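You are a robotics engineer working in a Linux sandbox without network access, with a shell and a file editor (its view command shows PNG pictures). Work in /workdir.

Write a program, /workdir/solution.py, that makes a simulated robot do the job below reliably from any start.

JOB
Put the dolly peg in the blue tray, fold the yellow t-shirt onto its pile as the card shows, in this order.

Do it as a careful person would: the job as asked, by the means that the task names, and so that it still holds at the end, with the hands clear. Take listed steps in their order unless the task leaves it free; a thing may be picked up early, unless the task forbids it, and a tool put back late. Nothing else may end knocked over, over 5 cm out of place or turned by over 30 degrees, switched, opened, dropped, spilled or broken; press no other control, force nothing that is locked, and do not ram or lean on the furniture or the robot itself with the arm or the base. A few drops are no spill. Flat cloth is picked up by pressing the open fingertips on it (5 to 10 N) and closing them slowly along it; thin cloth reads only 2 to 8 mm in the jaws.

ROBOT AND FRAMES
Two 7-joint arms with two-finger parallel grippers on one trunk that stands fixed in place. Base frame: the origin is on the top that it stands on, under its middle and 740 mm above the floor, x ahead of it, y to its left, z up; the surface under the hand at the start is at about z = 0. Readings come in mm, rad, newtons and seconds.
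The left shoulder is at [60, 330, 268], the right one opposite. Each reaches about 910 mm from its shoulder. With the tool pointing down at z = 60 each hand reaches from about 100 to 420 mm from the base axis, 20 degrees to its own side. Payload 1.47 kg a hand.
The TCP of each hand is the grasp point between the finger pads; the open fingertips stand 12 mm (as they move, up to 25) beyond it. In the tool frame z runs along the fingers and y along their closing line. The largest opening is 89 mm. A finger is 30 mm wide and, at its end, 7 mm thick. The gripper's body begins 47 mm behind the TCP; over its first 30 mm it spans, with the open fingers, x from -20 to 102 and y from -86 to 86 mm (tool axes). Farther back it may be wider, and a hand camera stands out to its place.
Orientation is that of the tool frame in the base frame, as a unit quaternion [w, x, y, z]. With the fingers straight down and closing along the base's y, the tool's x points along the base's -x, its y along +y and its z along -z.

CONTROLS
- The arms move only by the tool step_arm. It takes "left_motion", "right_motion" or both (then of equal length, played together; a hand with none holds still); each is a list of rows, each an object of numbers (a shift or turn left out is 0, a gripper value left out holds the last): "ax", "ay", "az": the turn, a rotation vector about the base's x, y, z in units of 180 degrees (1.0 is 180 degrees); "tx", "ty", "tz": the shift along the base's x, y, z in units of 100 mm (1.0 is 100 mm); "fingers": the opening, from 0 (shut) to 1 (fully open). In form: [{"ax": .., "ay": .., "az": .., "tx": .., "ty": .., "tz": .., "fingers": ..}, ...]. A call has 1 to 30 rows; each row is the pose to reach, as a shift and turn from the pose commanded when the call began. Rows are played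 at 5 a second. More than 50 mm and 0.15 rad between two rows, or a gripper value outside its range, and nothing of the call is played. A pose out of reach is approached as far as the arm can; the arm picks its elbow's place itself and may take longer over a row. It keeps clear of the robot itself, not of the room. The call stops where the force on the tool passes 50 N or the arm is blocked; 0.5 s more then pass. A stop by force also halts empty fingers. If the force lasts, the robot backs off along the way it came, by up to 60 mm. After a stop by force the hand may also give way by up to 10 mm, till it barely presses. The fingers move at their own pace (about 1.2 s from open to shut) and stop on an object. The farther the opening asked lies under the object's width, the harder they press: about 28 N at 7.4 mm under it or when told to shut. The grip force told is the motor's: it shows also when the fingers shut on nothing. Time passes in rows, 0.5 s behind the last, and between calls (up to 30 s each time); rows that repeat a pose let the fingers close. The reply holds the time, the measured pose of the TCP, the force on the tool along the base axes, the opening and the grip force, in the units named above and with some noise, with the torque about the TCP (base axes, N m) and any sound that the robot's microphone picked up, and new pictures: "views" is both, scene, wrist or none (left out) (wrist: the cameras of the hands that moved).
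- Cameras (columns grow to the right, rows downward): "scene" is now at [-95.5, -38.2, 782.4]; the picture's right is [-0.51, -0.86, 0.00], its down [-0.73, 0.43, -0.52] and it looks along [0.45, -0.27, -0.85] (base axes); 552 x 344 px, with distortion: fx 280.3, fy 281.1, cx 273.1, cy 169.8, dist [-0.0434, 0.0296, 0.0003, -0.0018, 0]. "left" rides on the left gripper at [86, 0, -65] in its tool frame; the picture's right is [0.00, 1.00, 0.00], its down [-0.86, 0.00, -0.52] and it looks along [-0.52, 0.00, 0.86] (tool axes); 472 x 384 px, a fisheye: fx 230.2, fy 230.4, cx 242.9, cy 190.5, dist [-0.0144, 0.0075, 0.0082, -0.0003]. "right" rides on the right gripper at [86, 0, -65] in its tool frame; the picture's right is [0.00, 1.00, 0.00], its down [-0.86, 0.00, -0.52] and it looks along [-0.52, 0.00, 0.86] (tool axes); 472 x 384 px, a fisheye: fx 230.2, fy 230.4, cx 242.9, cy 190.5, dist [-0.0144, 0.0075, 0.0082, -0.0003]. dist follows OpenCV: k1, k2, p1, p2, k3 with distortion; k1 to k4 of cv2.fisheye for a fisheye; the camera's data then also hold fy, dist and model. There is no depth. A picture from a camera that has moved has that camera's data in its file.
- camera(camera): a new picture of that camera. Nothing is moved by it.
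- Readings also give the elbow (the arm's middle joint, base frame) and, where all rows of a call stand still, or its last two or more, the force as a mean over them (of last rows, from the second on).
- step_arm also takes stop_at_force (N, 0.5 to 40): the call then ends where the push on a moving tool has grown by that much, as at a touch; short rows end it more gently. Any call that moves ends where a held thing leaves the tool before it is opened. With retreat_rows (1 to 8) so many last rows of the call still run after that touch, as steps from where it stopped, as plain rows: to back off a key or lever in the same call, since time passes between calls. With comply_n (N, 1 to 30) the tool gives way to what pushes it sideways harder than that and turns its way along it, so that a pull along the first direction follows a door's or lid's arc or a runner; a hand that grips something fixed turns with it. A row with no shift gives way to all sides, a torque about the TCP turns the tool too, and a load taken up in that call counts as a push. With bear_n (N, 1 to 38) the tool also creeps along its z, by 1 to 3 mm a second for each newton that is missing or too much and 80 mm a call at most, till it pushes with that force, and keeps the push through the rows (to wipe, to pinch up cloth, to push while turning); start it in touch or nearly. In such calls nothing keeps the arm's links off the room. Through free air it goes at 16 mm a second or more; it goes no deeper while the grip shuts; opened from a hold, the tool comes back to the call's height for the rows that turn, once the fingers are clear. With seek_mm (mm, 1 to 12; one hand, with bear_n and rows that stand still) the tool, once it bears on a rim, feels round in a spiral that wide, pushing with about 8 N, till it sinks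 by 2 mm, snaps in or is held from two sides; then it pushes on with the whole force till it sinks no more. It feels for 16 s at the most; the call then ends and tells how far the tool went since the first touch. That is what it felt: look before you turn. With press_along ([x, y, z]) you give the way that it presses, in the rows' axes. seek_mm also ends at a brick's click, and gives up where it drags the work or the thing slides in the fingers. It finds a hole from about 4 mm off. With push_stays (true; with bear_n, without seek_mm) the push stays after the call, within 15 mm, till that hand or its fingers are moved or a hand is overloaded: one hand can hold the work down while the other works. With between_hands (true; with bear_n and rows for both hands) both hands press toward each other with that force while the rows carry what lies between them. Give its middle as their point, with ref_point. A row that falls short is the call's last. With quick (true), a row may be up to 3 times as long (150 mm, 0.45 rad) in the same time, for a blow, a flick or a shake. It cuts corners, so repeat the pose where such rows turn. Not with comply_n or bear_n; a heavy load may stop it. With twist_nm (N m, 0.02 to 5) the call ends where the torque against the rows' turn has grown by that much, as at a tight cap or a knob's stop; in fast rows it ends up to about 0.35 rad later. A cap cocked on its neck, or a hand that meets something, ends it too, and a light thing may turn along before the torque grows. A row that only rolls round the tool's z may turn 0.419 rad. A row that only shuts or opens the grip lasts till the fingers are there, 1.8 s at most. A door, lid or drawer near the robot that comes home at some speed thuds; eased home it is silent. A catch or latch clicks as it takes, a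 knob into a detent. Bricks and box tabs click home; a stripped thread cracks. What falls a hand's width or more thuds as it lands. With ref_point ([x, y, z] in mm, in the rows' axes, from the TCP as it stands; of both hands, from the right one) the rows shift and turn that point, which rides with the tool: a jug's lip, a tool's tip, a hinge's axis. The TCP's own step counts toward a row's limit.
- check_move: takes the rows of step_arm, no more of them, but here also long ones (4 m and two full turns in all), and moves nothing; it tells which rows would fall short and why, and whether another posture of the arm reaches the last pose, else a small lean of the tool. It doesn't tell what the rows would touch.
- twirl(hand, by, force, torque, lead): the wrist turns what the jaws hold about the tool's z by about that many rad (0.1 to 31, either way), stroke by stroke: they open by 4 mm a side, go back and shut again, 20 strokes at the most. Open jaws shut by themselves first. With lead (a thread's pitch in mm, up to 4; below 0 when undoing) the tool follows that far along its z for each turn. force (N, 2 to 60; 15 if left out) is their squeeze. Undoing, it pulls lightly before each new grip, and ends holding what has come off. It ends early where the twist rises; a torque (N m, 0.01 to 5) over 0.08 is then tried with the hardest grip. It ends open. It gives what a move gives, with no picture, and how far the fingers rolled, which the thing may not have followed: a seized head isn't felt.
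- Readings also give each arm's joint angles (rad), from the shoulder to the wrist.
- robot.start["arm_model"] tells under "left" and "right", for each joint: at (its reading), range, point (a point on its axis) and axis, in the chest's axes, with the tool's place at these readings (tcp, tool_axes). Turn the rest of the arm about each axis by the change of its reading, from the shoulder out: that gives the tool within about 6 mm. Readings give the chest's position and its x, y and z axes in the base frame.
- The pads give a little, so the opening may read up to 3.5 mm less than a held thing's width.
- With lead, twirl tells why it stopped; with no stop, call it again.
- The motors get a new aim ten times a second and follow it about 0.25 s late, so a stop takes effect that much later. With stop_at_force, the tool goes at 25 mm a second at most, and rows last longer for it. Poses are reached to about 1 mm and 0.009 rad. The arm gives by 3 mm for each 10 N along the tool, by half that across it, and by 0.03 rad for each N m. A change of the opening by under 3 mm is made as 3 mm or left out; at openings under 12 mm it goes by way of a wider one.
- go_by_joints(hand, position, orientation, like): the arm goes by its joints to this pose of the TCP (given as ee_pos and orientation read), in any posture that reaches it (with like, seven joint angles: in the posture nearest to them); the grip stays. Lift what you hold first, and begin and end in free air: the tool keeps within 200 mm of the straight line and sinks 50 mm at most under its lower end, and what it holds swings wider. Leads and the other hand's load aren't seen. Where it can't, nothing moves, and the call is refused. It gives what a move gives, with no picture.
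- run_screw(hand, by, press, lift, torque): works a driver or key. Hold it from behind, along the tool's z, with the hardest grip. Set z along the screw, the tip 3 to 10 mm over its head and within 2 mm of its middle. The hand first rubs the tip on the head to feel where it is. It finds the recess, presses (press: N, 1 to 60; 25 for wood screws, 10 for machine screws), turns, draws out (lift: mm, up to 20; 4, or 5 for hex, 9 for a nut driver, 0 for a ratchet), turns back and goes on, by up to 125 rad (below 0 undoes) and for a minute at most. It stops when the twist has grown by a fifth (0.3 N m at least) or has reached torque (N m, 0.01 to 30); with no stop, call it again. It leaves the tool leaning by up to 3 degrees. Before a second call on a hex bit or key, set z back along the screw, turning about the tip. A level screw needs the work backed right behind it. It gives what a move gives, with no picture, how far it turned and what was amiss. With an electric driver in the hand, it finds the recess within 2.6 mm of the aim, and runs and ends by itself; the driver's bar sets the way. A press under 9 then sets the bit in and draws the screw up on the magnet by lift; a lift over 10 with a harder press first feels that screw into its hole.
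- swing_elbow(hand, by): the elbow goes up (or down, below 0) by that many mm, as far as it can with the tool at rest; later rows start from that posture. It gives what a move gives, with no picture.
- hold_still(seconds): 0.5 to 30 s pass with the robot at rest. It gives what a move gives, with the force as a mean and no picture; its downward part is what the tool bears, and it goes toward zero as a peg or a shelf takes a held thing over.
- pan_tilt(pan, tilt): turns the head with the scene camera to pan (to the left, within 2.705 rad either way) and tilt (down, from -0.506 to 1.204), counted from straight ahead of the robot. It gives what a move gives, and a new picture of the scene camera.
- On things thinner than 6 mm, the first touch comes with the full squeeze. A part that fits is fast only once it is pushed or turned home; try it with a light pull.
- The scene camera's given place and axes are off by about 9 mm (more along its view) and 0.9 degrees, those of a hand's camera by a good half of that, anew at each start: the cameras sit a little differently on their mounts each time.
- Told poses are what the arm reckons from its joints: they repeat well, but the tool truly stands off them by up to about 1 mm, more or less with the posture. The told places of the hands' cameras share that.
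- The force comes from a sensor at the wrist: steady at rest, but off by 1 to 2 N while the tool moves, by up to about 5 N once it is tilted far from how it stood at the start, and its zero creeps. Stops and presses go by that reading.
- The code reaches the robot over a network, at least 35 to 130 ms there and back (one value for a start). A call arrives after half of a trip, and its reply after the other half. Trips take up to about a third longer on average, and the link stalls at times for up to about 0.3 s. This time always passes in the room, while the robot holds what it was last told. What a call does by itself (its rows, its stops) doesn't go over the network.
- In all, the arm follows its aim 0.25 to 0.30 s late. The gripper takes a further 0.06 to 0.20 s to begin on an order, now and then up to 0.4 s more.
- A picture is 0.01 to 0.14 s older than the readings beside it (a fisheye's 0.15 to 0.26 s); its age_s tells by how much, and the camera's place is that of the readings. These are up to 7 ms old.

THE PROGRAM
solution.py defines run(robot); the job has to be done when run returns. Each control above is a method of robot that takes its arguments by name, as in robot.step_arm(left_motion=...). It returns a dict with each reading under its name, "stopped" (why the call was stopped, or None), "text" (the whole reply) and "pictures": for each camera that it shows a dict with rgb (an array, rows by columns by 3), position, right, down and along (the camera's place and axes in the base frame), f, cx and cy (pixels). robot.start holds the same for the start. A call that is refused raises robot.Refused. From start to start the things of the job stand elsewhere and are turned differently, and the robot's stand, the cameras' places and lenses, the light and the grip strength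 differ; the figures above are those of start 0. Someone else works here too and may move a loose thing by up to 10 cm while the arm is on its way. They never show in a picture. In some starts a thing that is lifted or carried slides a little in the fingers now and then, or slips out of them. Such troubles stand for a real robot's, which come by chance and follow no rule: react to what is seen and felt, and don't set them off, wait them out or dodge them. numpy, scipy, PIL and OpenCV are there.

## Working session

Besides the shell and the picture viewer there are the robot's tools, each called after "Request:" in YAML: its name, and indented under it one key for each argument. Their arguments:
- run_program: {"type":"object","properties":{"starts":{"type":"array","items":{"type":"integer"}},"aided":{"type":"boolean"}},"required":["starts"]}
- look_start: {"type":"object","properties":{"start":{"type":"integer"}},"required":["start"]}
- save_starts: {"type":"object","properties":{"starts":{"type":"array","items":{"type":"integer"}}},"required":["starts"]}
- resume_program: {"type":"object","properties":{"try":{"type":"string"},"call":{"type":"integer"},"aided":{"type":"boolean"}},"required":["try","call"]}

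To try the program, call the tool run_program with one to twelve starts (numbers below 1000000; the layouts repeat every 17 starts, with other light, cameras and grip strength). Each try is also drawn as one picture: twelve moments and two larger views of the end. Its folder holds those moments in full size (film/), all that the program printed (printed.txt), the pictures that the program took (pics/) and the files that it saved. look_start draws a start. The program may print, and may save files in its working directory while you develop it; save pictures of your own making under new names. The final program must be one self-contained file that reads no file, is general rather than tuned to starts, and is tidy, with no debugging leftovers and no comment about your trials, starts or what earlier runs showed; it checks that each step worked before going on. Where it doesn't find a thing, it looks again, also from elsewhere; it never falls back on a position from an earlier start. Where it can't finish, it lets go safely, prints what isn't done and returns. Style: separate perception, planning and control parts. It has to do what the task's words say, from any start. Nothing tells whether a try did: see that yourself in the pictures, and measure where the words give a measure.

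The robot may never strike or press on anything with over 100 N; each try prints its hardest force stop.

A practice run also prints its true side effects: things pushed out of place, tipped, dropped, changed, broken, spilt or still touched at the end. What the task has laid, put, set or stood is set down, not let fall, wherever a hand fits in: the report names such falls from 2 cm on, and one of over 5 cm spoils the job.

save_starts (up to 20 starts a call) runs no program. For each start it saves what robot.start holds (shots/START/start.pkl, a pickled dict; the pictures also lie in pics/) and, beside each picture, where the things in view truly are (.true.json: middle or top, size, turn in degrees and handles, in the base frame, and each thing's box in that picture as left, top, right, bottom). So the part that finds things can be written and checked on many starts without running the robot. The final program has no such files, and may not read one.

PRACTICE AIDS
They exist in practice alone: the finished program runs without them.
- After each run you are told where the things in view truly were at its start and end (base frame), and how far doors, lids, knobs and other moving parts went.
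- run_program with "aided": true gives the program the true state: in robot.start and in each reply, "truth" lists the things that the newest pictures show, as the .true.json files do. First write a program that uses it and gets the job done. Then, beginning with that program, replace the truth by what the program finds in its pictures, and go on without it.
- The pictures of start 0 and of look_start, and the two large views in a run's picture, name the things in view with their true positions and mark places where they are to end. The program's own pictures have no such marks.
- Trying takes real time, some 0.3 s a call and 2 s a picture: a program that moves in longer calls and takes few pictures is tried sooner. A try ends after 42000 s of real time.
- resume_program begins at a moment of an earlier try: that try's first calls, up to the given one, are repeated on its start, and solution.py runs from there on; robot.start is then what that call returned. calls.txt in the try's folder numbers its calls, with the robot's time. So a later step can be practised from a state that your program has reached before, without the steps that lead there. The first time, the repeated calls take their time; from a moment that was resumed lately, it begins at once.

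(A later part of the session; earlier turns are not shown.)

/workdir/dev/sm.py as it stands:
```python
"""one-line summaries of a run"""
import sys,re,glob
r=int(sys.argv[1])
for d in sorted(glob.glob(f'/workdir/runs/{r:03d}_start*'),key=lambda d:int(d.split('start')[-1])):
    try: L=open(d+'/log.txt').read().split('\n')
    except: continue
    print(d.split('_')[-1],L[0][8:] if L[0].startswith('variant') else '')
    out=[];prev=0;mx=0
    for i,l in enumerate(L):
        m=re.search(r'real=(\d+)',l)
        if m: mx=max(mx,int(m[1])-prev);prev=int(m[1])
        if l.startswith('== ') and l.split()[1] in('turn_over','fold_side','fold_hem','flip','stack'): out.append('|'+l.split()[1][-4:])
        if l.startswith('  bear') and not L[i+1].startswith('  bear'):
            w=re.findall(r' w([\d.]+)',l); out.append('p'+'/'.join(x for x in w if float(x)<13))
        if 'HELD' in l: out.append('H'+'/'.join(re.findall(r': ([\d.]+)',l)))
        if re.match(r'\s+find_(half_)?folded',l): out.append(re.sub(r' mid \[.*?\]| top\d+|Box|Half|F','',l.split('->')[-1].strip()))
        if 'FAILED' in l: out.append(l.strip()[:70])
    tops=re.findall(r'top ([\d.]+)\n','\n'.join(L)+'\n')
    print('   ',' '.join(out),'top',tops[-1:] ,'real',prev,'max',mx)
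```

```bash
cd /workdir/src; cat e_job.py; cd ../dev; cat e11.py dbg.py ids.py mk.sh
```

```text
# ================================================================ the job

PARKED = Pose((200, 480, 250), 180)
BENCH_MIDDLE = np.array([475.0, 95.0, 0.0])
OVERVIEWS = [view_of(BENCH_MIDDLE + [aside, 12, 0], 270, height) for aside, height in ((0, 320), (200, 280), (-200, 280))]


class Job:
    def __init__(self, robot):
        self.rig = Rig(robot)
        self.shoulders = {hand: arm.shoulder for hand, arm in self.rig.arms.items()}
        self.mount = np.zeros(6)

    def picture(self):
        return Picture(self.rig.photograph(), self.mount)

    def look(self, pose):
        self.rig.travel('right', pose)
        if self.rig.width('right') < FULL_GAP - 5:
            self.rig.set_gaps({'right': FULL_GAP})
        return self.picture()

    def search(self, finder, poses):
        """Looks from one pose after another till the finder has what it wants."""
        for pose in poses:
            try:
                return finder(self.look(pose))
            except NotSeen as failure:
                last = failure
        raise last

    def search_around(self, finder, place, yaw, height):
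        return self.search(finder, [view_of(place, yaw, height), view_of(place, yaw - 20, height + 70),
                                    view_of(place, 180, height + 70)])

    def calibrate(self):
        self.rig.travel('left', PARKED)
        middle = self.search(lambda picture: centre_of(spread_outline(TopView(picture, CLOTH_TOP))), OVERVIEWS)
        pictures = [self.look(view_of(middle + [aside, out, 0], yaw, height))
                    for aside, out, yaw, height in ((0, 0, 270, 330), (0, 20, 190, 220), (0, 60, 110, 300), (200, 20, 270, 280))]
        self.mount = fit_mount(pictures)

    # ---------------------------------------------------------------- the peg

    def pick_peg(self, peg):
        rig = self.rig
        for _ in range(4):
            grip = Pose(peg.middle + UP * (peg.top - 13), nearest_turn(peg.frame.angle, 240, 180))
            before, peg = peg, find_peg(self.look(grip.moved(120 * UP)), peg.top - 8)
            if np.linalg.norm(peg.middle - before.middle) < 12:
                break
        grip = Pose(peg.middle + UP * (peg.top - 13), nearest_turn(peg.frame.angle, grip.yaw, 180), gap=49)
        rig.move({'right': [grip.moved(70 * UP), grip.moved(40 * UP), grip.moved(15 * UP), grip]}, step=20)
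        rig.set_gaps({'right': 0})
        rig.move({'right': [grip.moved(42 * UP, gap=None)]})
        return self.holds_peg()

    def holds_peg(self):
        return 9 < self.rig.width('right') < 22

    def place_peg(self, tray):
        rig = self.rig
        for _ in range(3):
            yaw = nearest_turn(tray.frame.angle, 265, 180)
            low = Pose(tray.middle + 50 * UP, yaw)
            rig.move({'right': [low, low.moved(20 * heading(yaw) + 60 * UP)]})
            if not self.holds_peg():
                return
            before, tray = tray, find_tray(self.picture())
            if np.linalg.norm(tray.middle - before.middle) < 15:
                break
        place = Pose(tray.middle + 9 * UP, nearest_turn(tray.frame.angle, yaw, 180))
        rig.move({'right': [place.moved(45 * UP), place.moved(26 * UP)]}, step=20)
        if not self.holds_peg():
            return
        rig.lower('right', 26)
        rig.set_gaps({'right': 40})
        rig.move({'right': [place.moved(80 * UP)]})

    def peg_is_stowed(self):
        picture = self.look(view_of(self.tray.middle, 270, 170))
        self.tray = find_tray(picture)
        return self.tray.distance(find_peg(picture, 12).corners).max() < 3

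    def stow_peg(self):
        for _ in range(5):
            self.tray = self.search(find_tray, OVERVIEWS)
            with suppress(NotSeen, Stopped):
                peg = self.search(find_peg, OVERVIEWS)
                if self.tray.distance(peg.middle) < 40 and self.peg_is_stowed():
                    return
                if self.pick_peg(peg):
                    self.place_peg(self.tray)
                    if self.peg_is_stowed():
                        return
            self.rig.withdraw('right')
        raise Trouble('the peg is not in the tray')

    # ---------------------------------------------------------------- the shirt

    def find_pile(self, near=None):
        rough = self.search(lambda picture: find_printed(picture, 35, near)[0], OVERVIEWS[1:] + OVERVIEWS[:1]).middle
        pictures = [self.look(far_view_of(rough, self.shoulders['right'], aside)) for aside in (130, 0)]
        top = height_of(pictures, [find_printed(picture, 35, rough)[1] for picture in pictures], 35)
        return replace(find_printed(pictures[-1], top - 3, rough)[0], top=top + 5)

    def take(self, stroke):
        rig = self.rig
        for hand in ('right', 'left'):
            if hand in stroke.grips:
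                rig.travel(hand, stroke.grips[hand].moved(110 * UP))
        grips, weak = dict(stroke.grips), list(stroke.grips)
        for attempt in range(3):
            if attempt:
                rig.move({hand: [grip.moved(4 * UP, gap=None)] for hand, grip in grips.items()})
                rig.set_gaps({hand: grips[hand].gap for hand in weak})
                grips.update({hand: grips[hand].moved(4 * stroke.inward, gap=grips[hand].gap + 10) for hand in weak})
            rig.pinch({hand: grips[hand] for hand in weak})
            rig.move({hand: [grip.moved(24 * UP, gap=None)] for hand, grip in grips.items()})
            weak = [hand for hand in grips if rig.width(hand) < stroke.thickness[hand]]
            if not weak:
                break

    def perform(self, stroke):
        rig = self.rig
        if stroke.grips:
            self.take(stroke)
        for leg in stroke.legs:
            rig.move(leg)
        if stroke.release:
            rig.move(stroke.release)
            if 'left' in stroke.release:
                rig.travel('left', PARKED)

    def turn_over(self):
        half = self.pile.width / 2 + 2
        shirt = self.search(lambda picture: find_shirt(picture, half), OVERVIEWS)
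        goal = plan_workspace(self.tray)
        self.perform(plan_turn_over(shirt, goal, half))
        return Box(goal, shirt.length, 2 * half, 6)

    def fold_side(self, strip):
        middle = strip.frame.point(strip.length / 2, 75)
        shirt = self.search_around(lambda picture: find_half_folded(picture, strip, self.pile), middle, strip.frame.angle + 270, 290)
        self.perform(plan_side(shirt, strip.width))
        return replace(strip, frame=Frame(shirt.frame.point(0, strip.width / 2 + 6), shirt.frame.angle))

    def fold_hem(self, expected):
        strip = self.search_around(lambda picture: find_folded(picture, expected, self.pile), expected.middle, expected.frame.angle + 270, 250)
        lift = plan_hem_lift(strip, self.shoulders)
        self.perform(lift)
        collar = min(strip.length, strip.frame.local(lift.legs[-1]['left'][-1].tip)[0] + strip.length - 52)
        length = self.pile.length + P.cl
        self.perform(plan_hem_lay(strip, self.shoulders, collar, length))
        return Box(Frame(strip.frame.point(collar - length), strip.frame.angle), length, strip.width + 12, 14)

    def stack(self, expected):
        self.pile = self.find_pile(self.pile.middle)
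        packet = self.search_around(lambda picture: find_packet(picture, expected, self.pile), expected.middle, expected.frame.angle + 270, 170)
        self.perform(plan_stack(packet, self.pile))
        picture = self.look(far_view_of(self.pile.middle, self.shoulders['right']))
        return find_printed(picture, self.pile.top + 15, self.pile.middle)

    def run(self):
        self.calibrate()
        self.stow_peg()
        self.pile = self.find_pile()
        self.stack(self.fold_hem(self.fold_side(self.turn_over())))


def run(robot):
    try:
        Job(robot).run()
    except Trouble as trouble:
        print('Not done:', trouble)
WATCH.update(stack=['right', 'left'])
A_ = dict(side=-1, sl=15, sz=18, sp=10, sa=0.52)
VAR = {0: dict(), 1: dict(sa=0.42, ch=40), 2: dict(sp=25, cf=1.4), 3: dict(sa=0.42, sp=25, sc=-20, cg=44, ca=16), 4: dict(sp=5, ch=40, cf=0.7), 5: dict(sg=54, so=37, sh=75, ch=58, cg=44, ca=16), 6: dict(sc=-20, sr=0.85, sl=26, ch=40, cf=1.4),
       7: dict(A_), 9: dict(A_, sc=-25, ch=58), 10: dict(A_, sh=75, cg=44, ca=16, ch=40), 12: dict(A_, sg=54, so=37, cf=0.7), 13: dict(A_, sc=0, sp=0, sa=0.58, cg=44, ca=16)}
_run0 = run
_stack0 = Job.stack
def _stack1(self, *a):
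    self.rig.travel('left', Pose((340, 420, 110), 325, 40 * heading(-35), FULL_GAP)); self.rig.set_gaps({'left': FULL_GAP})
    return _stack0(self, *a)
Job.stack = _stack1
def run(robot):
    v = VAR.get(start_id(robot), {}); log('variant', start_id(robot), v)
    for k, x in v.items(): setattr(P, k, x)
    try: _run0(robot)
    except Exception: log(traceback.format_exc()); raise


# ---------------------------------------------------------------- development aids
import builtins, pickle, time, functools, traceback
np.set_printoptions(precision=1, suppress=True, linewidth=200)
_LOG = open('log.txt', 'w'); _T0 = time.time(); _N = [0, 0]
def log(*a):
    builtins.print(*a, file=_LOG, flush=True)
_KNOWN = ('time', 'left_', 'right_', 'chest', 'head pan', 'left joints', 'right joints', 'truth')
def fmt(x):
    if isinstance(x, Frame): return 'F(%.0f,%.0f a%.1f)' % (*x.origin[:2], x.angle)
    if isinstance(x, Packet): return fmt(Box(x.frame, x.length, x.width, x.top)) + ' sides %s' % np.round(x.sides)
    if isinstance(x, Box): return 'Box(%s mid %s L%.0f W%.0f top%.0f)' % (fmt(x.frame), x.middle[:2].round(), x.length, x.width, x.top)
    if isinstance(x, HalfFolded): return 'Half(%s corner %s tip %s)' % (fmt(x.frame), x.frame.local(x.hem_corner).round(), x.frame.local(x.sleeve_tip).round())
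    if isinstance(x, tuple): return ' '.join(map(fmt, x))
    if hasattr(x, 'frame'): return '%s %s' % (fmt(x.frame), {k: round(float(v)) for k, v in vars(x).items() if np.isscalar(v)})
    return str(x)
def note(rig, tag):
    r = rig.reading; _N[1] += 1
    log(tag, '#%d t=%.1f real=%.0f' % (_N[1], r['time'], time.time() - _T0), ' | '.join('%s %s F%s w%.1f q7=%.2f eY%.0f' % (h[0], rig.tip(h).round().astype(int), np.round(r[h + '_force']).astype(int), r[h + '_width'], r[h + '_joint angles'][6], to_bench(r[h + '_elbow'])[1]) for h in HANDS))
    if 'bear' in tag: log('       torque', *['%s %s tilt %.1f z %.1f' % (h[0], (100 * tool_frame(r, h)[1].inv().apply(to_bench(r[h + '_wrist_torque']))).round(), math.degrees(math.asin(tool_frame(r, h)[1].apply([0, 1, 0])[2])), rig.tip(h)[2]) for h in HANDS])
    for line in r['text'].split('\n'):
        if line.strip() and not line.startswith(_KNOWN): log('     >', line[:300])
_call0 = Rig._call
def _call1(self, control, **a):
    try:
        _call0(self, control, **a)
    finally:
        if 'seconds' in a: _N[1] += 1
        else: note(self, '  ' + ('bear' if 'bear_n' in a else 'jump' if 'like' in a else 'step'))
Rig._call = _call1
def save(rig, cam, name, mount=None):
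    r = rig.robot.camera(camera=cam); _N[0] += 1; _N[1] += 1
    f = '%02d_%s' % (_N[0], name)
    pickle.dump(dict(r['pictures'][cam], mount=mount, truth=r.get('truth'), reading={k: v for k, v in r.items() if k not in ('pictures', 'truth')}), open(f + '.pkl', 'wb'))
    log('    pic', f, '#%d' % _N[1])
    for t in r.get('truth') or []:
        if t['name'] == 'yellow t-shirt' and _STAGE[0] not in ('calibrate', 'stow_peg'):
            log('      truth', to_bench(t['own_corners'] + [t['neck']]).round().astype(int).tolist(), 'top', t['top_z'])
    return r['pictures'][cam]
_STAGE = ['']; _JOB = []
def _photo(self, hand='right'):
    self._call(self.robot.hold_still, seconds=0.5)
    return save(self, hand, _STAGE[0], _JOB[0].mount)
Rig.photograph = _photo
def _traced(name):
    f = globals()[name]
    def g(*a, **k):
        try: out = f(*a, **k)
        except Exception as e:
            log('   ', name, 'FAILED', repr(e)); raise
        log('   ', name, '->', fmt(out * [1, 1, 1, 57, 57, 57] if name == 'fit_mount' else out)); return out
    globals()[name] = g
for _n in [n for n in globals() if n.startswith('find_')] + ['fit_mount', 'height_of', 'plan_workspace']: _traced(_n)
def _staged(name):
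    f = getattr(Job, name)
    def g(self, *a, **k):
        _JOB[:] = [self]; _STAGE[0] = name; log('==', name, *map(fmt, a)); return f(self, *a, **k)
    setattr(Job, name, g)
for _n in ('calibrate', 'stow_peg', 'turn_over', 'fold_side', 'fold_hem', 'stack'): _staged(_n)
_take0 = Job.take
def _take1(self, stroke):
    _take0(self, stroke); log('    HELD', _STAGE[0], {h: self.rig.width(h) for h in stroke.grips})
Job.take = _take1
_move0 = Rig.move
WATCH = {}
def _move1(self, paths, *a, **k):
    _move0(self, paths, *a, **k)
    for cam in WATCH.get(_STAGE[0], ()): save(self, cam, _STAGE[0] + '_' + cam, _JOB[0].mount)
Rig.move = _move1
IDS = {(456.7, -74.5, 267.6): 0, (490.7, -24.7, 278.7): 1, (456.9, -73.1, 254.0): 2, (389.6, -38.6, 294.9): 3, (388.7, -41.6, 331.1): 4, (462.0, -29.0, 316.5): 5, (455.5, -81.4, 287.4): 6, (390.2, -32.0, 298.8): 7, (494.3, -31.6, 295.0): 8, (504.1, -10.9, 301.2): 9, (387.5, -57.3, 331.6): 10, (459.1, -63.3, 250.8): 11, (462.9, 4.7, 313.0): 12, (458.9, -58.1, 212.5): 13, (461.8, -26.6, 266.9): 14, (462.5, -8.5, 339.2): 15, (383.8, -76.9, 339.6): 16}
def start_id(robot):
    p = np.array(robot.start["left_ee_pos"])
    return min(IDS.items(), key=lambda kv: np.linalg.norm(p - kv[0]))[1]
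#!/bin/bash
cd /workdir/dev; cat ../src/a_head.py ../src/b_percept.py ../src/c_plan.py ../src/d_control.py ../src/e_job.py "$@" > ../solution.py
```

```bash
cd /workdir/dev; ls -lt | head -70; ls ../runs | sed 's/_start.*//' | uniq -c; ls old*
```

```text
total 2968
-rw-r--r-- 1 agent agent 1231602 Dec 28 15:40 m1.png
-rw-r--r-- 1 agent agent 1537413 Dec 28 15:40 m2.png
-rw-r--r-- 1 agent agent     945 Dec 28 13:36 e11.py
-rw-r--r-- 1 agent agent    1040 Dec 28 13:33 t9.py
-rw-r--r-- 1 agent agent     945 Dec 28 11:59 e10.py
-rw-r--r-- 1 agent agent    2382 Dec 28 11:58 mj.py
-rw-r--r-- 1 agent agent    4015 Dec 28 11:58 dbg.py
drwxr-xr-x 2 agent agent    4096 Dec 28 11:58 old017
-rw-r--r-- 1 agent agent     779 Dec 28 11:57 t8.py
-rw-r--r-- 1 agent agent     530 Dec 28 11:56 t7.py
-rw-r--r-- 1 agent agent     890 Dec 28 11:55 t6.py
-rw-r--r-- 1 agent agent     968 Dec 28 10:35 e9.py
-rw-r--r-- 1 agent agent    1029 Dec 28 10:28 t5.py
-rw-r--r-- 1 agent agent     766 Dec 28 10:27 t4.py
-rw-r--r-- 1 agent agent     420 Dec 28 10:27 p16.py
-rw-r--r-- 1 agent agent     342 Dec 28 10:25 mv.py
-rw-r--r-- 1 agent agent    4908 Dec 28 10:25 mock.py
-rw-r--r-- 1 agent agent   12168 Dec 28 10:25 p15.py
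-rw-r--r-- 1 agent agent   50682 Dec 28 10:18 solution_014.py
-rw-r--r-- 1 agent agent     224 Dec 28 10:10 t3.py
-rw-r--r-- 1 agent agent    1208 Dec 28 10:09 map.py
-rw-r--r-- 1 agent agent    1128 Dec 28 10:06 strip.py
-rw-r--r-- 1 agent agent     293 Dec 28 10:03 t.py
-rw-r--r-- 1 agent agent     729 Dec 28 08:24 e8.py
-rw-r--r-- 1 agent agent    5041 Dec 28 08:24 t2.py
-rw-r--r-- 1 agent agent    1176 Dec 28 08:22 fin.py
-rw-r--r-- 1 agent agent    1157 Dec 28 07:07 sm.py
-rw-r--r-- 1 agent agent     725 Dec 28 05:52 e7.py
-rw-r--r-- 1 agent agent     406 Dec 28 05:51 ed.py
-rw-r--r-- 1 agent agent    1121 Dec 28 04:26 rv.py
-rwxr-xr-x 1 agent agent     145 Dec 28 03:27 mk.sh
-rw-r--r-- 1 agent agent     985 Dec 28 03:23 pv.py
-rw-r--r-- 1 agent agent    2135 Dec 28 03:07 e6.py
-rw-r--r-- 1 agent agent    1794 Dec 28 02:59 viz.py
-rw-r--r-- 1 agent agent    5067 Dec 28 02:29 e5.py
-rw-r--r-- 1 agent agent     137 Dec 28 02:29 quiet.py
-rw-r--r-- 1 agent agent    5819 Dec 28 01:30 e4.py
-rw-r--r-- 1 agent agent    3070 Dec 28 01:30 prim.py
-rw-r--r-- 1 agent agent     592 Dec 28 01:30 ids.py
-rw-r--r-- 1 agent agent     312 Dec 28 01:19 load.txt
-rw-r--r-- 1 agent agent    2115 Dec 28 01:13 e3.py
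-rw-r--r-- 1 agent agent    2982 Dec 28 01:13 tb.py
-rw-r--r-- 1 agent agent     503 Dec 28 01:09 pics.py
-rw-r--r-- 1 agent agent    1242 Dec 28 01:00 e2.py
-rw-r--r-- 1 agent agent    1005 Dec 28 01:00 cam.py
-rw-r--r-- 1 agent agent    1754 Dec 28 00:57 e1.py
-rw-r--r-- 1 agent agent    1882 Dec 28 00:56 kin.py
-rw-r--r-- 1 agent agent    3933 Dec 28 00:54 base.py
-rw-r--r-- 1 agent agent     795 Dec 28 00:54 mont.py
      1 002
      1 003
      1 004
      1 005
      2 006
      8 007
     12 008
     12 009
     12 010
      8 011
     10 012
     10 013
     10 014
      1 015
      1 016
     12 017
     12 018
     12 019
a_head.py
b_percept.py
c_plan.py
d_control.py
e_job.py
```

```bash
cd /workdir/dev; for i in 1 2 3 4 5 6 7 8 9 10; do echo "--- e$i"; head -c 700 e$i.py 2>/dev/null; done; ls /workdir
```

```text
--- e1
def jump(c, A, h, pos, rot, q0=None):
    q0 = np.array(c.r[h + '_joint angles']) if q0 is None else q0
    best = None
    for d in (0, 2.5, -2.5):
        qq = q0.copy(); qq[6] = np.clip(qq[6] + d, -3, 3)
        q, e, er = A.ik(np.array(pos, float), rot, qq, upright)
        sc = e + 100 * er + abs(q[2])
        if best is None or sc < best[0] - 0.01: best = (sc, q)
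    x = rot.as_quat()
    print('jump', h, best)
    c.r = c.robot.go_by_joints(hand=h, position=[float(v) for v in pos], orientation=[float(x[i]) for i in (3, 0, 1, 2)], like=[float(v) for v in best[1]])
    c.sync(h)
    c.show()
def run(robot):
    c = Ctl(robot)
    R = Arm(robot.start, 'right'); L = Arm(robot.start, 'left--- e2
def run(robot):
    c = Ctl(robot)
    R = Arm(robot.start, 'right'); L = Arm(robot.start, 'left')
    c.go(left=(T(315, 290, 120), D(90), 0.45), right=(T(620, 100, 250), D(120)))
    c.go(left=(T(315, 290, 40), D(90)), right=(T(520, 250, 120), D(170, 15, 170)))
    st(c, 'above')
    c.go(left=(T(315, 290, 10),), step=5, stop_at_force=3)
    st(c, 'touch')
    c.play(hold(c, ['left'], 3), bear_n=7)
    st(c, 'bear'); print(c.r['text'])
    c.snap('right'); c.snap('left')
    c.play(hold(c, ['left'], 10, list(np.linspace(0.4, 0, 8)) + [0, 0]), bear_n=7)
    st(c, 'closed'); print(c.r['text'])
    c.snap('right'); c.snap('left')
    c.go(left=(c.pos['left'] + [0, 0, 50],), step=15)
    st(c, --- e3
def run(robot):
    c = Ctl(robot)
    R = Arm(robot.start, 'right'); L = Arm(robot.start, 'left')
    k = shirt(robot.start); cx = (k[0, 0] + k[1, 0]) / 2
    variant = 'S' if abs(robot.start['left_ee_pos'][0] - 456.7) < .15 else 'S2'
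    sR, aR = (235, 322) if variant == 'S' else (205, 345)
    c.go(left=lean('left', (350, 300, 250), 90), right=lean('right', (560, 0, 300), 80))
    jump(c, L, 'left', *lean('left', (480, 300, 150), 180))
    jump(c, R, 'right', *lean('right', (cx + 200, 30, 200), 270))
    tl = 25 if cx < 470 else 40
    pl = (cx + 146, 300, 38); pr = (cx + sR, 315 - aR, 34)
    c.go(left=[(T(pl[0] - 30, pl[1], 80), D(180, tl, 0), .35), (T(*pl),)], right=[(T(pr[0], pr[1], 8--- e4
VAR = {0: ('R', 1), 2: ('R', 2), 3: ('R', 1), 7: ('R', 2), 4: ('S', 1), 8: ('S', 2), 9: ('R', 1), 12: ('S', 1)}
def run(robot):
    c = Ctl(robot)
    R = Arm(robot.start, 'right'); L = Arm(robot.start, 'left')
    kind, nh = VAR[start_id(robot)]
    k = shirt(robot.start); cx = (k[0, 0] + k[1, 0]) / 2
    tray, pile, pd = do_peg(c, R)
    print(kind, nh, 'pile', pile, pd)
    XH = 295 if cx < 470 else 320
    H = 88
    jump(c, L, 'left', *lean('left', (430, 300, 150), 180))
    jump(c, R, 'right', *lean('right', (cx + 150, 0, 150), 270))
    sL, aL = (105, 12) if kind == 'R' else (146, 12)
    sR, aR = (H, 398) if kind == 'R' else (232, 325)
    tl = max(0, (cx + sL - 510) / 4.3)
    pinch--- e5
# g, theta, phi, open, sweep, height, crosswise
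V = [(16, 6, 40, 14, 45, 6, 0), (16, 6, 0, 14, 45, 6, 0), (24, 6, 40, 14, 50, 6, 0), (24, 6, 0, 14, 50, 6, 0),
     (24, 6, 20, 14, 50, 9, 0), (24, 6, 20, 30, 60, 6, 0), (16, 6, 20, 30, 60, 9, 0), (12, 8, 20, 14, 40, 6, 0),
     (20, 6, 40, 24, 50, 6, 1), (20, 6, 0, 24, 50, 8, 1), (16, 0, 20, 14, 45, 20, 0)]
STARTS = [0, 7, 8, 12, 13, 2, 3, 4, 5, 6, 9]
def dry(robot, c, R, L):
    log = []
    def run_path(way):
        rows = c.lines(way, 30, 0.1)
        n = len(next(iter(rows.values())))
        for i in range(0, n, 3):
            part = {h: p[i:i + 3] for h, p in rows.items()}
            q0 = {h: c.r[h + '_joint angles'] for h in part}
  --- e6
from types import SimpleNamespace as NS
def V(*a): return np.array(a, float)
def run(robot):
    r = Rig(robot); SHO = {h: a.shoulder for h, a in r.arms.items()}
    def view(name, pose):
        r.travel('right', pose); robot.hold_still(seconds=.5); save(r, 'right', name)
    def park():
        r.travel('left', Pose((200, 480, 250), 180)); r.travel('right', Pose((475, 165, 320), 270))
    r.travel('left', Pose((200, 480, 250), 180))
    view('shirt', Pose((475, 165, 320), 270)); save(r, 'left', 'park')
    view('pile', Pose((880, 120, 270), 205, 28 * heading(25)))
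    view('peg', Pose((730, 200, 190), 270))
    view('tray', Pose((200, 170, 200), 270))
    sid = start_id(robot)
    if sid n--- e7
WATCH.update(fold_hem=['left', 'right'], stack=['right'])
VAR = {0: dict(), 1: dict(aa=22, ag=30, ca=9, cg=30, pitch=20), 3: dict(aa=28, ag=40, ca=15, cg=42, ch=52), 6: dict(ab=4, ct=0, gd=44),
       2: dict(aa=15, ag=40, ab=-3, ca=22, cg=30, roll=145), 4: dict(ch=52, ct=25, drag=150), 5: dict(aa=22, ag=30, ca=15, cg=42, cs=28, pitch=40), 
       8: dict(aa=28, ag=40, ca=9, cg=30, ci=22, gd=26), 7: dict(aa=15, ag=40, parts=(0.5, 0), ci=22), 13: dict(aa=22, ag=54, ca=18, cg=48, ch=52, roll=195)}
_run0 = run
def run(robot):
    v = VAR.get(start_id(robot), {}); log('variant', start_id(robot), v)
    for k, x in v.items(): setattr(P, k, x)
    try: _run0(robot)
    except Exception: log(traceb--- e8
WATCH.update(flip=['right', 'left'], stack=['right'])
S_ = dict(mode='side', reach=780, fg=30, fi=36, fp=35, fh=255, fz=32)
VAR = {0: dict(), 1: dict(gc=35, gt=18, fg=46, fi=26), 3: dict(gc=80, gt=50, fg=34, fb=6, reach=705), 4: dict(gg=26, gb=8, fg=50, fb=4, reach=705), 5: dict(gg=44, gb=4, fi=36, bl=10),
       6: dict(fz=18, fs=18, gs=18, fe=8, fg=36, fp=20),
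       2: dict(S_), 13: dict(S_, fh=240, fg=38, fp=50, gc=45), 14: dict(S_, fg=24, fi=44, gg=28), 7: dict(S_, fh=280, fp=15, fi=30, gg=40)}
_run0 = run
def run(robot):
    v = VAR.get(start_id(robot), {}); log('variant', start_id(robot), v)
    for k, x in v.items(): setattr(P, k, x)
    try: _run0(robot)
    except Exception: log(tr--- e9
WATCH.update(flip=['right', 'left'], stack=['right', 'left'])
N_ = dict(bl=-9, als=26, ci=13); T_ = dict(mode='two', cl=30, reach=785)
VAR = {0: dict(), 1: dict(N_, cw=3), 2: dict(N_, fg=52, op=15, cw=6), 3: dict(fg=34, se=2, cw=4), 4: dict(N_, fg=36, cw=4, ol=20), 5: dict(N_, cl=26, se=2.5, op=20), 7: dict(cl=26, fg=50, cscoop=False, oz=34, cw=7), 10: dict(N_, se=0, ob=-15, fs=34, cw=2),
       6: dict(T_, cw=3), 9: dict(T_, fu=90, se=2.5, cw=6), 12: dict(T_, fu=45, fg=34, cw=4), 13: dict(T_, fu=90, fg=48, cl=26, gg=48)}
_run0 = run
_stack0 = Job.stack
def _stack1(self, *a):
    self.rig.travel('left', Pose((230, 360, 130), 320, 38 * heading(-35), FULL_GAP)); self.rig.set_gaps({'left': FULL--- e10
WATCH.update(stack=['right', 'left'], fold_hem=['left'])
M_ = dict(bl=-2, als=23, ci=15); A_ = dict(side=-1, sl=10, sz=22)
VAR = {0: dict(), 1: dict(M_, ch=36), 2: dict(ch=30, sz=12), 3: dict(ch=36, sa=0.6, sg=52), 4: dict(M_, ch=42, sb=-15), 5: dict(ch=30, cscoop=False, sl=8, sz=22), 6: dict(ch=36, sr=0.85, sl=26), 10: dict(M_, ch=30, sg=36, sb=12),
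       7: dict(A_, ch=36, cscoop=False), 9: dict(A_, ch=42, sa=0.6), 12: dict(A_, ch=30, sl=30, sz=16), 13: dict(A_, **M_, ch=36, sl=30, sz=16, sg=52)}
_run0 = run
_stack0 = Job.stack
def _stack1(self, *a):
    self.rig.travel('left', Pose((340, 420, 110), 325, 40 * heading(-35), FULL_GAP)); self.rig.set_gaps({'left': FULL_GAP})
    return _stac__pycache__
dev
pics
runs
shots
solution.py
src
start0
```

```bash
cd /workdir/dev; grep -n "def plan_flip" -A45 solution_014.py | head -120; for r in 12 13 14; do python3 sm.py $r 2>/dev/null | cut -c1-330; done
```

```text
560:def plan_flip(packet, goal, shoulders):
561-    """Lifts the packet by the corners of its open end, turns it as it hangs and lays it down on its other face."""
562-    end = Frame(packet.frame.point(packet.length), packet.frame.angle)
563-    last = Frame(goal.frame.point(goal.length), goal.frame.angle - 180)
564-    hanging = packet.length + 10
565-
566-    def pose(hand, frame, ahead, height, forward):
567-        if P.mode == 'end':
568-            return corner_pose(frame, packet.width / 2 - P.fi, shoulders, hand, ahead, height, forward)
569-        side = 1 if hand == 'left' else -1
570-        return Pose(frame.point(ahead, side * (packet.width / 2 - P.fg / 2 - 2), height), frame.angle + 180, forward * frame.along - side * 12 * frame.across)
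571-
572-    def both(way):
573-        return {hand: [pose(hand, *point) for point in way] for hand in HANDS}
574-
575-    inside = P.fg / 2 - 3 + P.fe if P.mode == 'end' else P.fi
576-    grips = {hand: replace(path[0], gap=P.fg + 6) for hand, path in both([(end, -inside, 3, -P.fb)]).items()}
577-    midway = Frame((end.point(-110) + last.point(P.fd)) / 2, (end.angle + last.angle) / 2)
578-    lift = both([(end, -50, 110, 0), (end, -90, 195, 0), (end, -110, hanging, 0), (midway, 0, hanging + 5, 0), (last, P.fd + 10, hanging, 0)])
579-    lay = both([(last, ahead, height, P.fp * part) for ahead, height, part in
580-                ((P.fd - 25, hanging - 45, 0.2), (175, 120, 0.5), (95, 60, 0.8), (50, P.fz + 8, 1), (25, P.fz, 1))])
581-    release = {hand: sweep_off(path[-1], -last.along, P.fs, 36 if P.mode == 'end' else 12) for hand, path in lay.items()}
582-    return Stroke(grips, [lift, lay], release, dict.fromkeys(HANDS, 2.9), -end.along)
583-
584-
585-def plan_drag(packet, pile):
586-    """Takes the packet by the middle of one edge and draws it, nearly flat, along the bench and up onto the pile.
587-
588-    It follows the hand like a trailer, about a point a little behind its middle, so the way is planned for that point.
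589-    """
590-    first, last = (nearest_turn(box.frame.angle + 90, 0) for box in (packet, pile))
591-    half, behind = packet.width / 2, 85
592-    grip = edge_grip(packet.middle + half * heading(first), heading(first), P.gg, first + 270, -P.gb * heading(first)).moved(3 * UP)
593-    ends = [packet.middle - behind * heading(first), pile.middle - behind * heading(last)]
594-    span = np.linalg.norm(ends[1] - ends[0])
595-    axle = CubicHermiteSpline([0, 1], ends, [span * heading(first), 1.25 * span * heading(last)])
596-    way = []
597-    for part in np.linspace(0, 1, 15)[1:]:
598-        angle = bearing(axle(part, 1))
599-        way.append(Pose(axle(part) + (behind + half - P.go) * heading(angle), angle + 270, P.gp * heading(angle)))
600-    covered = np.cumsum([0] + [np.linalg.norm(after.tip - before.tip) for before, after in zip(way, way[1:])])
601-    fronts = [pose.tip + np.outer([-1, 0, 1], 105 * heading(pose.yaw)) for pose in way]
602-    meets = covered[np.argmax([pile.distance(front).min() < 25 for front in fronts])]
603-    heights = np.interp(covered, [meets - 80, meets, min(meets + 110, covered[-1] - 70), covered[-1]], [P.gt, pile.top + P.gc, pile.top + P.gc, pile.top + P.ge])
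604-    way = [pose.moved(height * UP) for pose, height in zip(way, heights)]
605-    cuts = np.searchsorted(covered, [meets - 80, meets + 10, meets + 100])
start0 0 {}
    |over p4.0/3.6 H4.0/3.6 |side ((264,83 a-16.3) corner [ -6. 246.] tip [328. 350.]) p2.0/2.8 H2.0/2.4 |_hem ((296,183 a-16.1) L439 W182) p4.4/4.8 H4.0/4.8 |tack ((391,141 a-15.8) L233 W201) p6.8 H6.4 top ['88.0'] real 3472 max 262
start1 1 {'aa': 22, 'ag': 30, 'ca': 9, 'cg': 30, 'pitch': 20}
     top [] real 199 max 19
start2 2 {'aa': 15, 'ag': 40, 'ab': -3, 'ca': 22, 'cg': 30, 'roll': 145}
    |over p3.3/4.3 p3.3/4.0 H3.3/4.0 |side ((292,70 a-14.9) corner [268. 335.] tip [314. 331.]) top ['38.0'] real 2149 max 303
start3 3 {'aa': 28, 'ag': 40, 'ca': 15, 'cg': 42, 'ch': 52}
    |over p3.2/4.1 H3.2/4.1 |side ((270,74 a-15.2) corner [ -8. 244.] tip [324. 350.]) p2.4/1.6 H2.4/1.6 |_hem ((300,176 a-15.1) L438 W184) p5.1/6.5 H5.1/5.7 |tack ((389,138 a-15.4) L236 W205) p6.5 H4.9 top ['90.0'] real 3454 max 274
start4 4 {'ch': 52, 'ct': 25, 'drag': 150}
    |over p5.1/3.2 H5.1/3.2 |side ((266,75 a-15.1) corner [ -3. 246.] tip [330. 348.]) p3.5/2.9 H2.4/2.4 |_hem ((296,174 a-15.1) L438 W178) p4.0/4.0 H4.0/4.0 |tack ((393,128 a-13.4) L232 W201) p5.6 H5.1 top ['91.0'] real 3381 max 288
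start5 5 {'aa': 22, 'ag': 30, 'ca': 15, 'cg': 42, 'cs': 28, 'pitch': 40}
    find_peg FAILED NotSeen('the dolly peg is not in view') top [] real 186 max 18
start6 6 {'ab': 4, 'ct': 0, 'gd': 44}
    |over p4.1/3.3 H3.7/3.3 |side ((269,72 a-14.8) corner [ -6. 237.] tip [321. 346.]) p3.3/1.9 H3.0/1.9 |_hem ((298,171 a-14.5) L438 W183) p5.2/4.1 H5.2/3.7 |tack ((395,127 a-13.2) L232 W204) p8.5 H8.1 top ['98.0'] real 3454 max 160
start7 7 {'aa': 15, 'ag': 40, 'parts': (0.5, 0), 'ci': 22}
    |over p3.9/3.9 H3.9/3.9 |side ((265,78 a-15.6) corner [ -5. 250.] tip [330. 349.]) p2.5/2.5 H2.5/2.5 |_hem ((296,178 a-15.4) L439 W180) p6.4/4.5 H5.9/4.5 |tack ((393,141 a-14.0) L232 W203) p6.4 H4.8 top ['87.0'] real 3456 max 289
start8 8 {'aa': 28, 'ag': 40, 'ca': 9, 'cg': 30, 'ci': 22, 'gd': 26}
    |over p3.6/4.0 H3.6/4.0 |side ((263,78 a-15.7) corner [ -8. 241.] tip [323. 351.]) p4.0/2.5 H2.5/2.5 |_hem ((292,178 a-15.5) L439 W180) p6.8/3.2 p6.8/4.3 H6.8/4.3 |tack ((388,126 a-12.6) L233 W201) p6.8 H6.5 top ['95.0'] real 3780 max 323
start13 13 {'aa': 22, 'ag': 54, 'ca': 18, 'cg': 48, 'ch': 52, 'roll': 195}
    |over p3.9/3.9 H4.3/3.9 |side ((259,77 a-15.1) corner [ -9. 231.] tip [321. 344.]) p2.7/2.3 H2.3/2.0 |_hem ((289,176 a-14.7) L437 W182) p6.6/4.7 H6.6/4.7 |tack ((402,132 a-16.2) L238 W200) p7.0 H6.6 top ['88.0'] real 3633 max 290
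start0 0 {}
    |over p4.4/4.0 H4.4/4.0 |side ((270,80 a-15.8) corner [ -7. 246.] tip [325. 348.]) p2.0/1.6 H2.0/1.6 |_hem ((299,183 a-16.0) L438 W181) p7.2/5.2 H7.2/4.4 |flip ((396,154 a-18.4) L226 W196) p6.4/6.0 H4.8/4.8 |tack find_folded AILED NotSeen('no yellow cloth is in view') find_folded FAILED NotSeen('no yellow cloth is in view') 
start1 1 {'gc': 35, 'gt': 18, 'fi': 17}
    |over p4.4/3.6 H4.4/3.6 |side ((308,74 a-14.9) corner [ -3. 250.] tip [327. 347.]) p3.2/2.4 H2.8/2.0 |_hem ((337,172 a-14.7) L439 W179) p6.4/3.6 p6.0/5.6 H6.0/5.2 |flip ((391,129 a-9.8) L238 W201) p0.0/6.8 top ['31.0'] real 3295 max 301
start2 2 {'gp': -15, 'fi': 28, 'fd': 260}
    |over p5.9/4.3 H4.0/4.0 |side ((279,78 a-15.3) corner [ -8. 239.] tip [319. 345.]) p4.0/2.6 H2.3/1.7 |_hem ((308,178 a-15.0) L435 W185) p5.9/5.3 H5.3/4.3 |flip ((396,150 a-15.7) L229 W203) p7.3/7.3 H5.9/6.9 |tack ((604,284 a247.4) L223 W210) p5.6 p4.0 H4.0 top ['70.0'] real 4057 max 347
start3 3 {'gc': 80, 'gt': 50, 'fd': 310}
    |over p4.3/3.5 H4.3/3.5 |side ((267,78 a-15.8) corner [ -9. 240.] tip [322. 345.]) p3.2/1.9 H2.7/1.9 |_hem ((298,178 a-15.1) L434 W179) p6.5/4.3 H6.5/4.3 |flip ((396,137 a-17.2) L229 W194) p7.3/7.6 H5.9/6.5 |tack find_folded AILED NotSeen('no yellow cloth is in view') find_folded FAILED NotSeen('no yellow cloth is in view') 
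start4 4 {'gg': 24, 'gb': 8, 'fg': 20}
    |over p4.0/4.0 H4.0/4.0 |side ((261,72 a-14.7) corner [ -6. 243.] tip [326. 349.]) p3.2/1.9 H2.9/1.9 |_hem ((291,173 a-14.4) L438 W176) p4.5/4.0 H4.5/4.0 |flip ((399,140 a-14.8) L231 W192) p4.0/4.5 H4.0/4.0 |tack find_folded AILED NotSeen('no yellow cloth is in view') find_folded FAILED NotSeen('no yellow cloth is in view') 
start5 5 {'gg': 44, 'gb': 0, 'fg': 34}
    |over p4.2/4.6 H4.2/4.2 |side ((264,85 a-17.0) corner [ -9. 240.] tip [319. 346.]) p2.7/2.3 H2.7/2.3 |_hem ((295,183 a-16.9) L437 W180) p6.5/4.6 H6.1/4.6 |flip ((393,144 a-18.9) L227 W203) p6.8/7.2 H6.5/6.1 |tack find_folded AILED NotSeen('no yellow cloth is in view') find_folded FAILED NotSeen('no yellow cloth is in view') 
start6 6 {'fz': 20, 'fs': 18, 'gs': 18}
    |over p4.4/4.1 H4.1/4.1 |side ((265,74 a-15.0) corner [ -8. 235.] tip [321. 347.]) p3.0/1.9 H2.2/1.9 |_hem ((294,172 a-14.8) L437 W179) p6.3/3.7 H5.9/3.7 |flip ((394,133 a-12.7) L235 W205) p4.4/6.3 H4.1/4.8 |tack find_folded AILED NotSeen('no yellow cloth is in view') find_folded FAILED NotSeen('no yellow cloth is in view') 
start9 9 {'lead': 180, 'fh': 20, 'gc': 25, 'gt': 15, 'gg': 22, 'fg': 34}
    |over p4.0/4.9 H4.0/4.9 |side ((255,76 a-15.3) corner [ -9. 240.] tip [323. 346.]) p4.0/2.0 H2.3/2.0 |_hem ((283,175 a-14.8) L437 W177) p6.8/5.6 H6.8/5.2 |flip ((392,131 a-14.6) L236 W194) p7.6/5.9 H7.2/5.6 |tack find_folded AILED NotSeen('no yellow cloth is in view') find_folded FAILED NotSeen('no yellow cloth is in view') 
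start13 13 {'lead': 180, 'fh': 20, 'gc': 40, 'gg': 28}
    |over p4.3/4.3 H4.3/3.9 |side ((268,79 a-15.6) corner [ -7. 247.] tip [326. 345.]) p2.7/2.3 H2.3/2.3 |_hem ((295,181 a-15.9) L438 W177) p6.2/6.2 H5.9/4.3 |flip ((396,139 a-15.6) L227 W196) p6.2/7.0 H5.1/6.6 |tack find_folded AILED NotSeen('no yellow cloth is in view') find_folded FAILED NotSeen('no yellow cloth is in view') 
start14 14 {'lead': 180, 'fh': 25, 'gc': 55, 'gg': 34, 'fg': 20}
    |over p4.0/4.4 H4.0/4.4 |side ((263,78 a-15.6) corner [ -9. 241.] tip [308. 335.]) p2.4/4.0 H2.4/4.0 |_hem ((292,177 a-15.9) L435 W179) p6.8/6.0 H6.4/5.2 |flip ((400,140 a-18.6) L230 W197) p7.2/6.8 H6.0/6.4 |tack find_folded AILED NotSeen('no yellow cloth is in view') find_folded FAILED NotSeen('no yellow cloth is in view') 
start0 0 {}
    |over p4.0/3.6 H4.0/3.6 |side ((271,81 a-16.1) corner [ -7. 248.] tip [325. 348.]) p1.6/4.0 p3.2/2.0 H3.2/2.0 |_hem ((294,180 a-15.1) L445 W171) p4.8/3.2 p4.8/5.6 H4.4/5.6 |flip ((302,143 a-10.9) L233 W182) p3.2/4.0 H3.2/4.0 |tack ((585,246 a238.6) L206 W203) p4.0 H3.6 top ['86.0'] real 5540 max 388
start1 1 {'gc': 35, 'gt': 18, 'fg': 46, 'fi': 26}
    |over p3.6/4.0 H3.6/3.6 |side ((301,72 a-14.2) corner [ -4. 239.] tip [326. 342.]) p2.8/2.4 H2.8/2.4 |_hem ((325,166 a-12.8) L442 W177) p4.0/3.6 H4.0/3.6 |flip ((321,153 a-13.0) L217 W185) p5.6/6.8 H5.6/5.2 |tack ((578,235 a243.5) L218 W183) p5.2 H4.8 top ['79.0'] real 4898 max 413
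start2 2 {'mode': 'side', 'reach': 780, 'fg': 30, 'fi': 36, 'fp': 35, 'fh': 255, 'fz': 32}
    |over p4.0/3.3 H4.0/3.3 |side ((273,73 a-15.2) corner [-11. 229.] tip [319. 344.]) p4.3/2.3 H2.0/2.3 |_hem ((301,168 a-13.3) L436 W185) p5.0/4.0 H5.0/4.0 |flip ((368,137 a-11.6) L224 W203) p3.6/4.0 H3.3/4.0 |tack ((593,205 a244.2) L200 W280) p6.3 H6.3 top ['80.0'] real 4700 max 476
start3 3 {'gc': 80, 'gt': 50, 'fg': 34, 'fb': 6, 'reach': 705}
    |over p4.3/4.1 H4.3/4.1 |side ((266,78 a-15.7) corner [-11. 239.] tip [319. 347.]) p4.3/2.7 H2.4/2.4 |_hem ((293,173 a-14.2) L437 W180) p4.3/4.3 H4.3/4.3 |flip ((292,160 a-14.2) L221 W194) p4.3/4.1 H4.3/4.1 |tack ((584,243 a243.0) L210 W191) p4.1 H4.1 top ['77.0'] real 4958 max 396
start4 4 {'gg': 26, 'gb': 8, 'fg': 50, 'fb': 4, 'reach': 705}
    |over p4.5/4.0 H4.5/3.5 |side ((264,71 a-14.5) corner [ -5. 245.] tip [328. 348.]) p2.4/2.9 H2.4/2.9 |_hem ((295,166 a-12.3) L439 W172) p5.1/4.5 H5.1/4.5 |flip ((295,161 a-15.2) L227 W190) p top ['33.0'] real 3750 max 423
start5 5 {'gg': 44, 'gb': 4, 'fi': 36, 'bl': 10}
    |over p4.2/3.4 H4.2/3.4 |side ((266,76 a-15.5) corner [ -6. 238.] tip [326. 346.]) p3.0/2.7 H2.7/2.3 |_hem ((295,173 a-14.5) L438 W180) p6.5/5.7 H6.1/4.9 |flip ((312,161 a-14.7) L222 W201) p5.3/3.4 H4.9/3.4 |tack ((580,235 a245.0) L205 W195) p7.2 H6.8 top ['81.0'] real 4980 max 450
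start6 6 {'fz': 18, 'fs': 18, 'gs': 18, 'fe': 8, 'fg': 36, 'fp': 20}
    |over p4.4/3.7 H4.1/3.7 |side ((272,80 a-16.1) corner [ -7. 243.] tip [322. 346.]) p3.3/3.3 H3.0/2.2 |_hem ((300,175 a-14.7) L436 W178) p6.3/4.8 H5.9/4.8 |flip ((313,160 a-15.9) L224 W191) p4.8/5.9 H4.8/5.9 |tack ((586,232 a241.3) L208 W186) p3.7 H3.7 top ['81.0'] real 4866 max 448
start7 7 {'mode': 'side', 'reach': 780, 'fg': 30, 'fi': 30, 'fp': 15, 'fh': 280, 'fz': 32, 'gg': 40}
    |over p4.5/3.9 H4.5/3.9 |side ((268,79 a-15.7) corner [ -7. 243.] tip [318. 340.]) p4.5/2.8 H2.5/2.8 |_hem ((295,174 a-14.8) L439 W181) p5.9/5.3 H5.9/4.8 |flip ((375,154 a-16.6) L229 W202) p5.3/4.5 p2.0/4.5 p3.9/4.5 H3.9/4.5 |tack ((489,171 a303.0) L220 W233) p3.6 H3.6 find_printed FAILED NotSeen('the pile is not in view') t
start13 13 {'mode': 'side', 'reach': 780, 'fg': 38, 'fi': 36, 'fp': 50, 'fh': 240, 'fz': 32, 'gc': 45}
    |over p5.9/3.9 H3.9/3.9 |side ((268,79 a-15.6) corner [ -5. 250.] tip [329. 350.]) p3.1/2.0 H2.7/2.0 |_hem ((294,173 a-13.7) L441 W181) p2.7/4.7 p5.9/4.3 H5.9/4.3 |flip ((371,155 a-12.9) L234 W202) p0.0/6.2 p0.0/5.9 p1.6/5.9 H1.6/5.9 top ['65.0'] real 5289 max 353
start14 14 {'mode': 'side', 'reach': 780, 'fg': 24, 'fi': 44, 'fp': 35, 'fh': 255, 'fz': 32, 'gg': 28}
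    |over p4.0/4.0 H4.0/3.6 |side ((263,78 a-15.7) corner [ -7. 240.] tip [315. 337.]) p2.8/2.4 H2.4/2.4 |_hem ((290,174 a-14.6) L436 W180) p4.8/4.4 H4.8/4.0 |flip ((370,142 a-15.1) L229 W197) p7.2/4.0 H6.4/4.0 |tack ((595,196 a234.3) L205 W246) p4.4 H4.4 top ['81.0'] real 5277 max 439
```

```bash
cd /workdir/dev; cat fin.py t9.py rv.py pv.py; python3 t9.py 19 0 6 7 9; ls ../runs/019_start7
```

```text
"""end states in the frame of the true top shirt of the pile"""
from rv import *
import re
def pile_boxes(run,s):
    out={}
    for f in sorted(glob.glob(f'/workdir/runs/{run:03d}_start{s}/*.pkl')):
        for t in load(f).get('truth') or []:
            if 'folded' in t['name']:
                a=t['yaw']+135;c=to_bench(t['centre']);out.setdefault(c[2]>20,[]).append(Box(Frame(c*[1,1,0]-114.5*heading(a),a),229,189,42))
    return out
def final(run,s,k=-1,z=55,res=.8):
    pb=pile_boxes(run,s);b=pb[True][-1]
    f=pics(run,s,'_stack')[k]
    t=[t for t in load(f)['truth'] if t['name']=='yellow t-shirt'][0]
    print(s,'pile moved',b.frame.local(pb[True][0].middle).round()-[114.5,0],round(b.frame.angle-pb[True][0].frame.angle),'pts',b.frame.local(to_bench(t['own_corners']+[t['neck']])).round().astype(int).tolist(),'top',t['top_z'],'mid',b.frame.local(to_bench(t['centre'])).round())
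    return inframe(f,b.frame,z,A=(-40,270),C=(-140,140),res=res,boxes=[(b,(255,255,255)),(pb[False][-1],(255,100,0))])
if __name__=='__main__':
    run=int(sys.argv[1]);ss=list(map(int,sys.argv[2:]))
    mont([final(run,s) for s in ss],'m1.png',min(5,len(ss)),1,list(map(str,ss)))
from rv import *
run=int(sys.argv[1]);ims=[];lab=[]
def aim(f,target,size=170,px=300):
    p=P_(f);w=target-p.position;d=np.linalg.norm(w);w/=d;u=np.cross(w,UP);u/=np.linalg.norm(u);v=np.cross(w,u)
    a,b=np.meshgrid(*[np.linspace(-size,size,px)]*2);rays=(w*d+a[...,None]*u+b[...,None]*v)@p.axes.T
    s=p.shot;o=np.hypot(rays[...,0],rays[...,1])+1e-9;an=np.arctan2(o,rays[...,2]);sc=an*np.polyval([*s['dist'][::-1],1],an**2)/o
    return cv2.remap(s['rgb'],(s['f']*rays[...,0]*sc+s['cx']).astype('f4'),(s['fy']*rays[...,1]*sc+s['cy']).astype('f4'),cv2.INTER_CUBIC)[:,:,::-1].copy()
def shirt(f): return to_bench([t for t in load(f)['truth'] if t['name']=='yellow t-shirt'][0]['centre'])
if __name__=='__main__':
  for s in map(int,sys.argv[2:]):
    fs=pics(run,s,'_stack_*')
    for f in [f for f in fs if 'left' in f][-5:-1]: ims.append(aim(f,shirt(f)+20*UP,px=260));lab.append(str(s))
    for f in [f for f in fs if 'right' in f][-5:-2]: ims.append(cv2.resize(raw(f)[40:,64:408],(260,260)));lab.append('')
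  mont(ims,'m1.png',7,1,lab)
from pv import *
def pics(run,s,pat): return sorted(glob.glob(f'/workdir/runs/{run:03d}_start{s}/*{pat}.pkl'))
def P_(f):
    c=load(f); return Picture(c,c['mount'] if c['mount'] is not None else Z)
def grid(im,X,Y,step=50):
    o=im.copy()
    for x in range(-500,1500,step): cv2.line(o,(x-X[0],0),(x-X[0],o.shape[0]),(255,255,255),1)
    for y in range(-500,1500,step): cv2.line(o,(0,Y[1]-1-y),(o.shape[1],Y[1]-1-y),(255,255,255),1)
    return cv2.addWeighted(im,.88,o,.12,0)
def top(f,z=4,X=(230,800),Y=(-50,400),**k): return grid(show(P_(f),z,X,Y,**k),X,Y)
def raw(f): return load(f)['rgb'][:,:,::-1].copy()
def inframe(f,frame,z,A=(-40,270),C=(-140,140),res=.5,boxes=()):
    """view in a frame: columns = along, rows = -across"""
    a,c=np.meshgrid(np.arange(*A,res),np.arange(C[1],C[0],-res))
    pts=frame.origin[:2]+a[...,None]*frame.along[:2]+c[...,None]*frame.across[:2]
    im=P_(f).colours(pts,z).clip(0,255).astype('u1')[:,:,::-1].copy()
    for b,col in boxes:
        l=frame.local(b.corners); cv2.polylines(im,[np.rint(np.c_[(l[:,0]-A[0])/res,(C[1]-l[:,1])/res]).astype('i4')],True,col,1)
    return im
from viz import *
import mock
G=mock.source('a_head.py','b_percept.py'); globals().update({k:v for k,v in G.items() if not k.startswith('__')})
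Z=np.zeros(6)
def B(b): return b if isinstance(b,str) else '%s a%.1f L%.0f W%.0f'%(b.middle[:2].round(),b.frame.angle%360,b.length,b.width)
def tryit(f):
    try: return f()
    except Trouble as e: return str(e)
def show(pic,z,X=(-50,1200),Y=(-250,450),masks=None,polys=(),pts=()):
    grid=np.stack(np.meshgrid(*map(np.arange,MAP_SIZE)),-1)+MAP_ORIGIN
    im=pic.colours(grid,z).clip(0,255).astype('u1')[:,:,::-1].copy()
    for m,c in masks or []:
        cv2.drawContours(im,cv2.findContours(m.astype('u1'),cv2.RETR_LIST,cv2.CHAIN_APPROX_NONE)[0],-1,c,1)
    for p in polys: cv2.polylines(im,[np.rint(np.asarray(p)[:,:2]-MAP_ORIGIN).astype('i4')],True,(255,0,255),1)
    for p in pts: cv2.circle(im,tuple(int(v) for v in np.rint(np.asarray(p)[:2]-MAP_ORIGIN)),4,(0,0,255),1)
    return im[Y[0]+250:Y[1]+250,X[0]+50:X[1]+50][::-1].copy()
01_calibrate.pkl
02_calibrate.pkl
03_calibrate.pkl
04_calibrate.pkl
05_calibrate.pkl
06_stow_peg.pkl
07_stow_peg.pkl
08_stow_peg.pkl
09_stow_peg.pkl
10_stow_peg.pkl
11_stow_peg.pkl
12_stow_peg.pkl
13_stow_peg.pkl
14_turn_over.pkl
15_fold_side.pkl
16_fold_hem.pkl
17_stack.pkl
18_stack.pkl
19_stack.pkl
20_stack.pkl
21_stack_right.pkl
22_stack_left.pkl
23_stack_right.pkl
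24_stack_left.pkl
25_stack_right.pkl
26_stack_left.pkl
27_stack_right.pkl
28_stack_left.pkl
29_stack_right.pkl
30_stack_left.pkl
31_stack_right.pkl
32_stack_left.pkl
33_stack_right.pkl
34_stack_left.pkl
35_stack.pkl
calls.txt
film
film.png
log.txt
pics
printed.txt
solution.py
```

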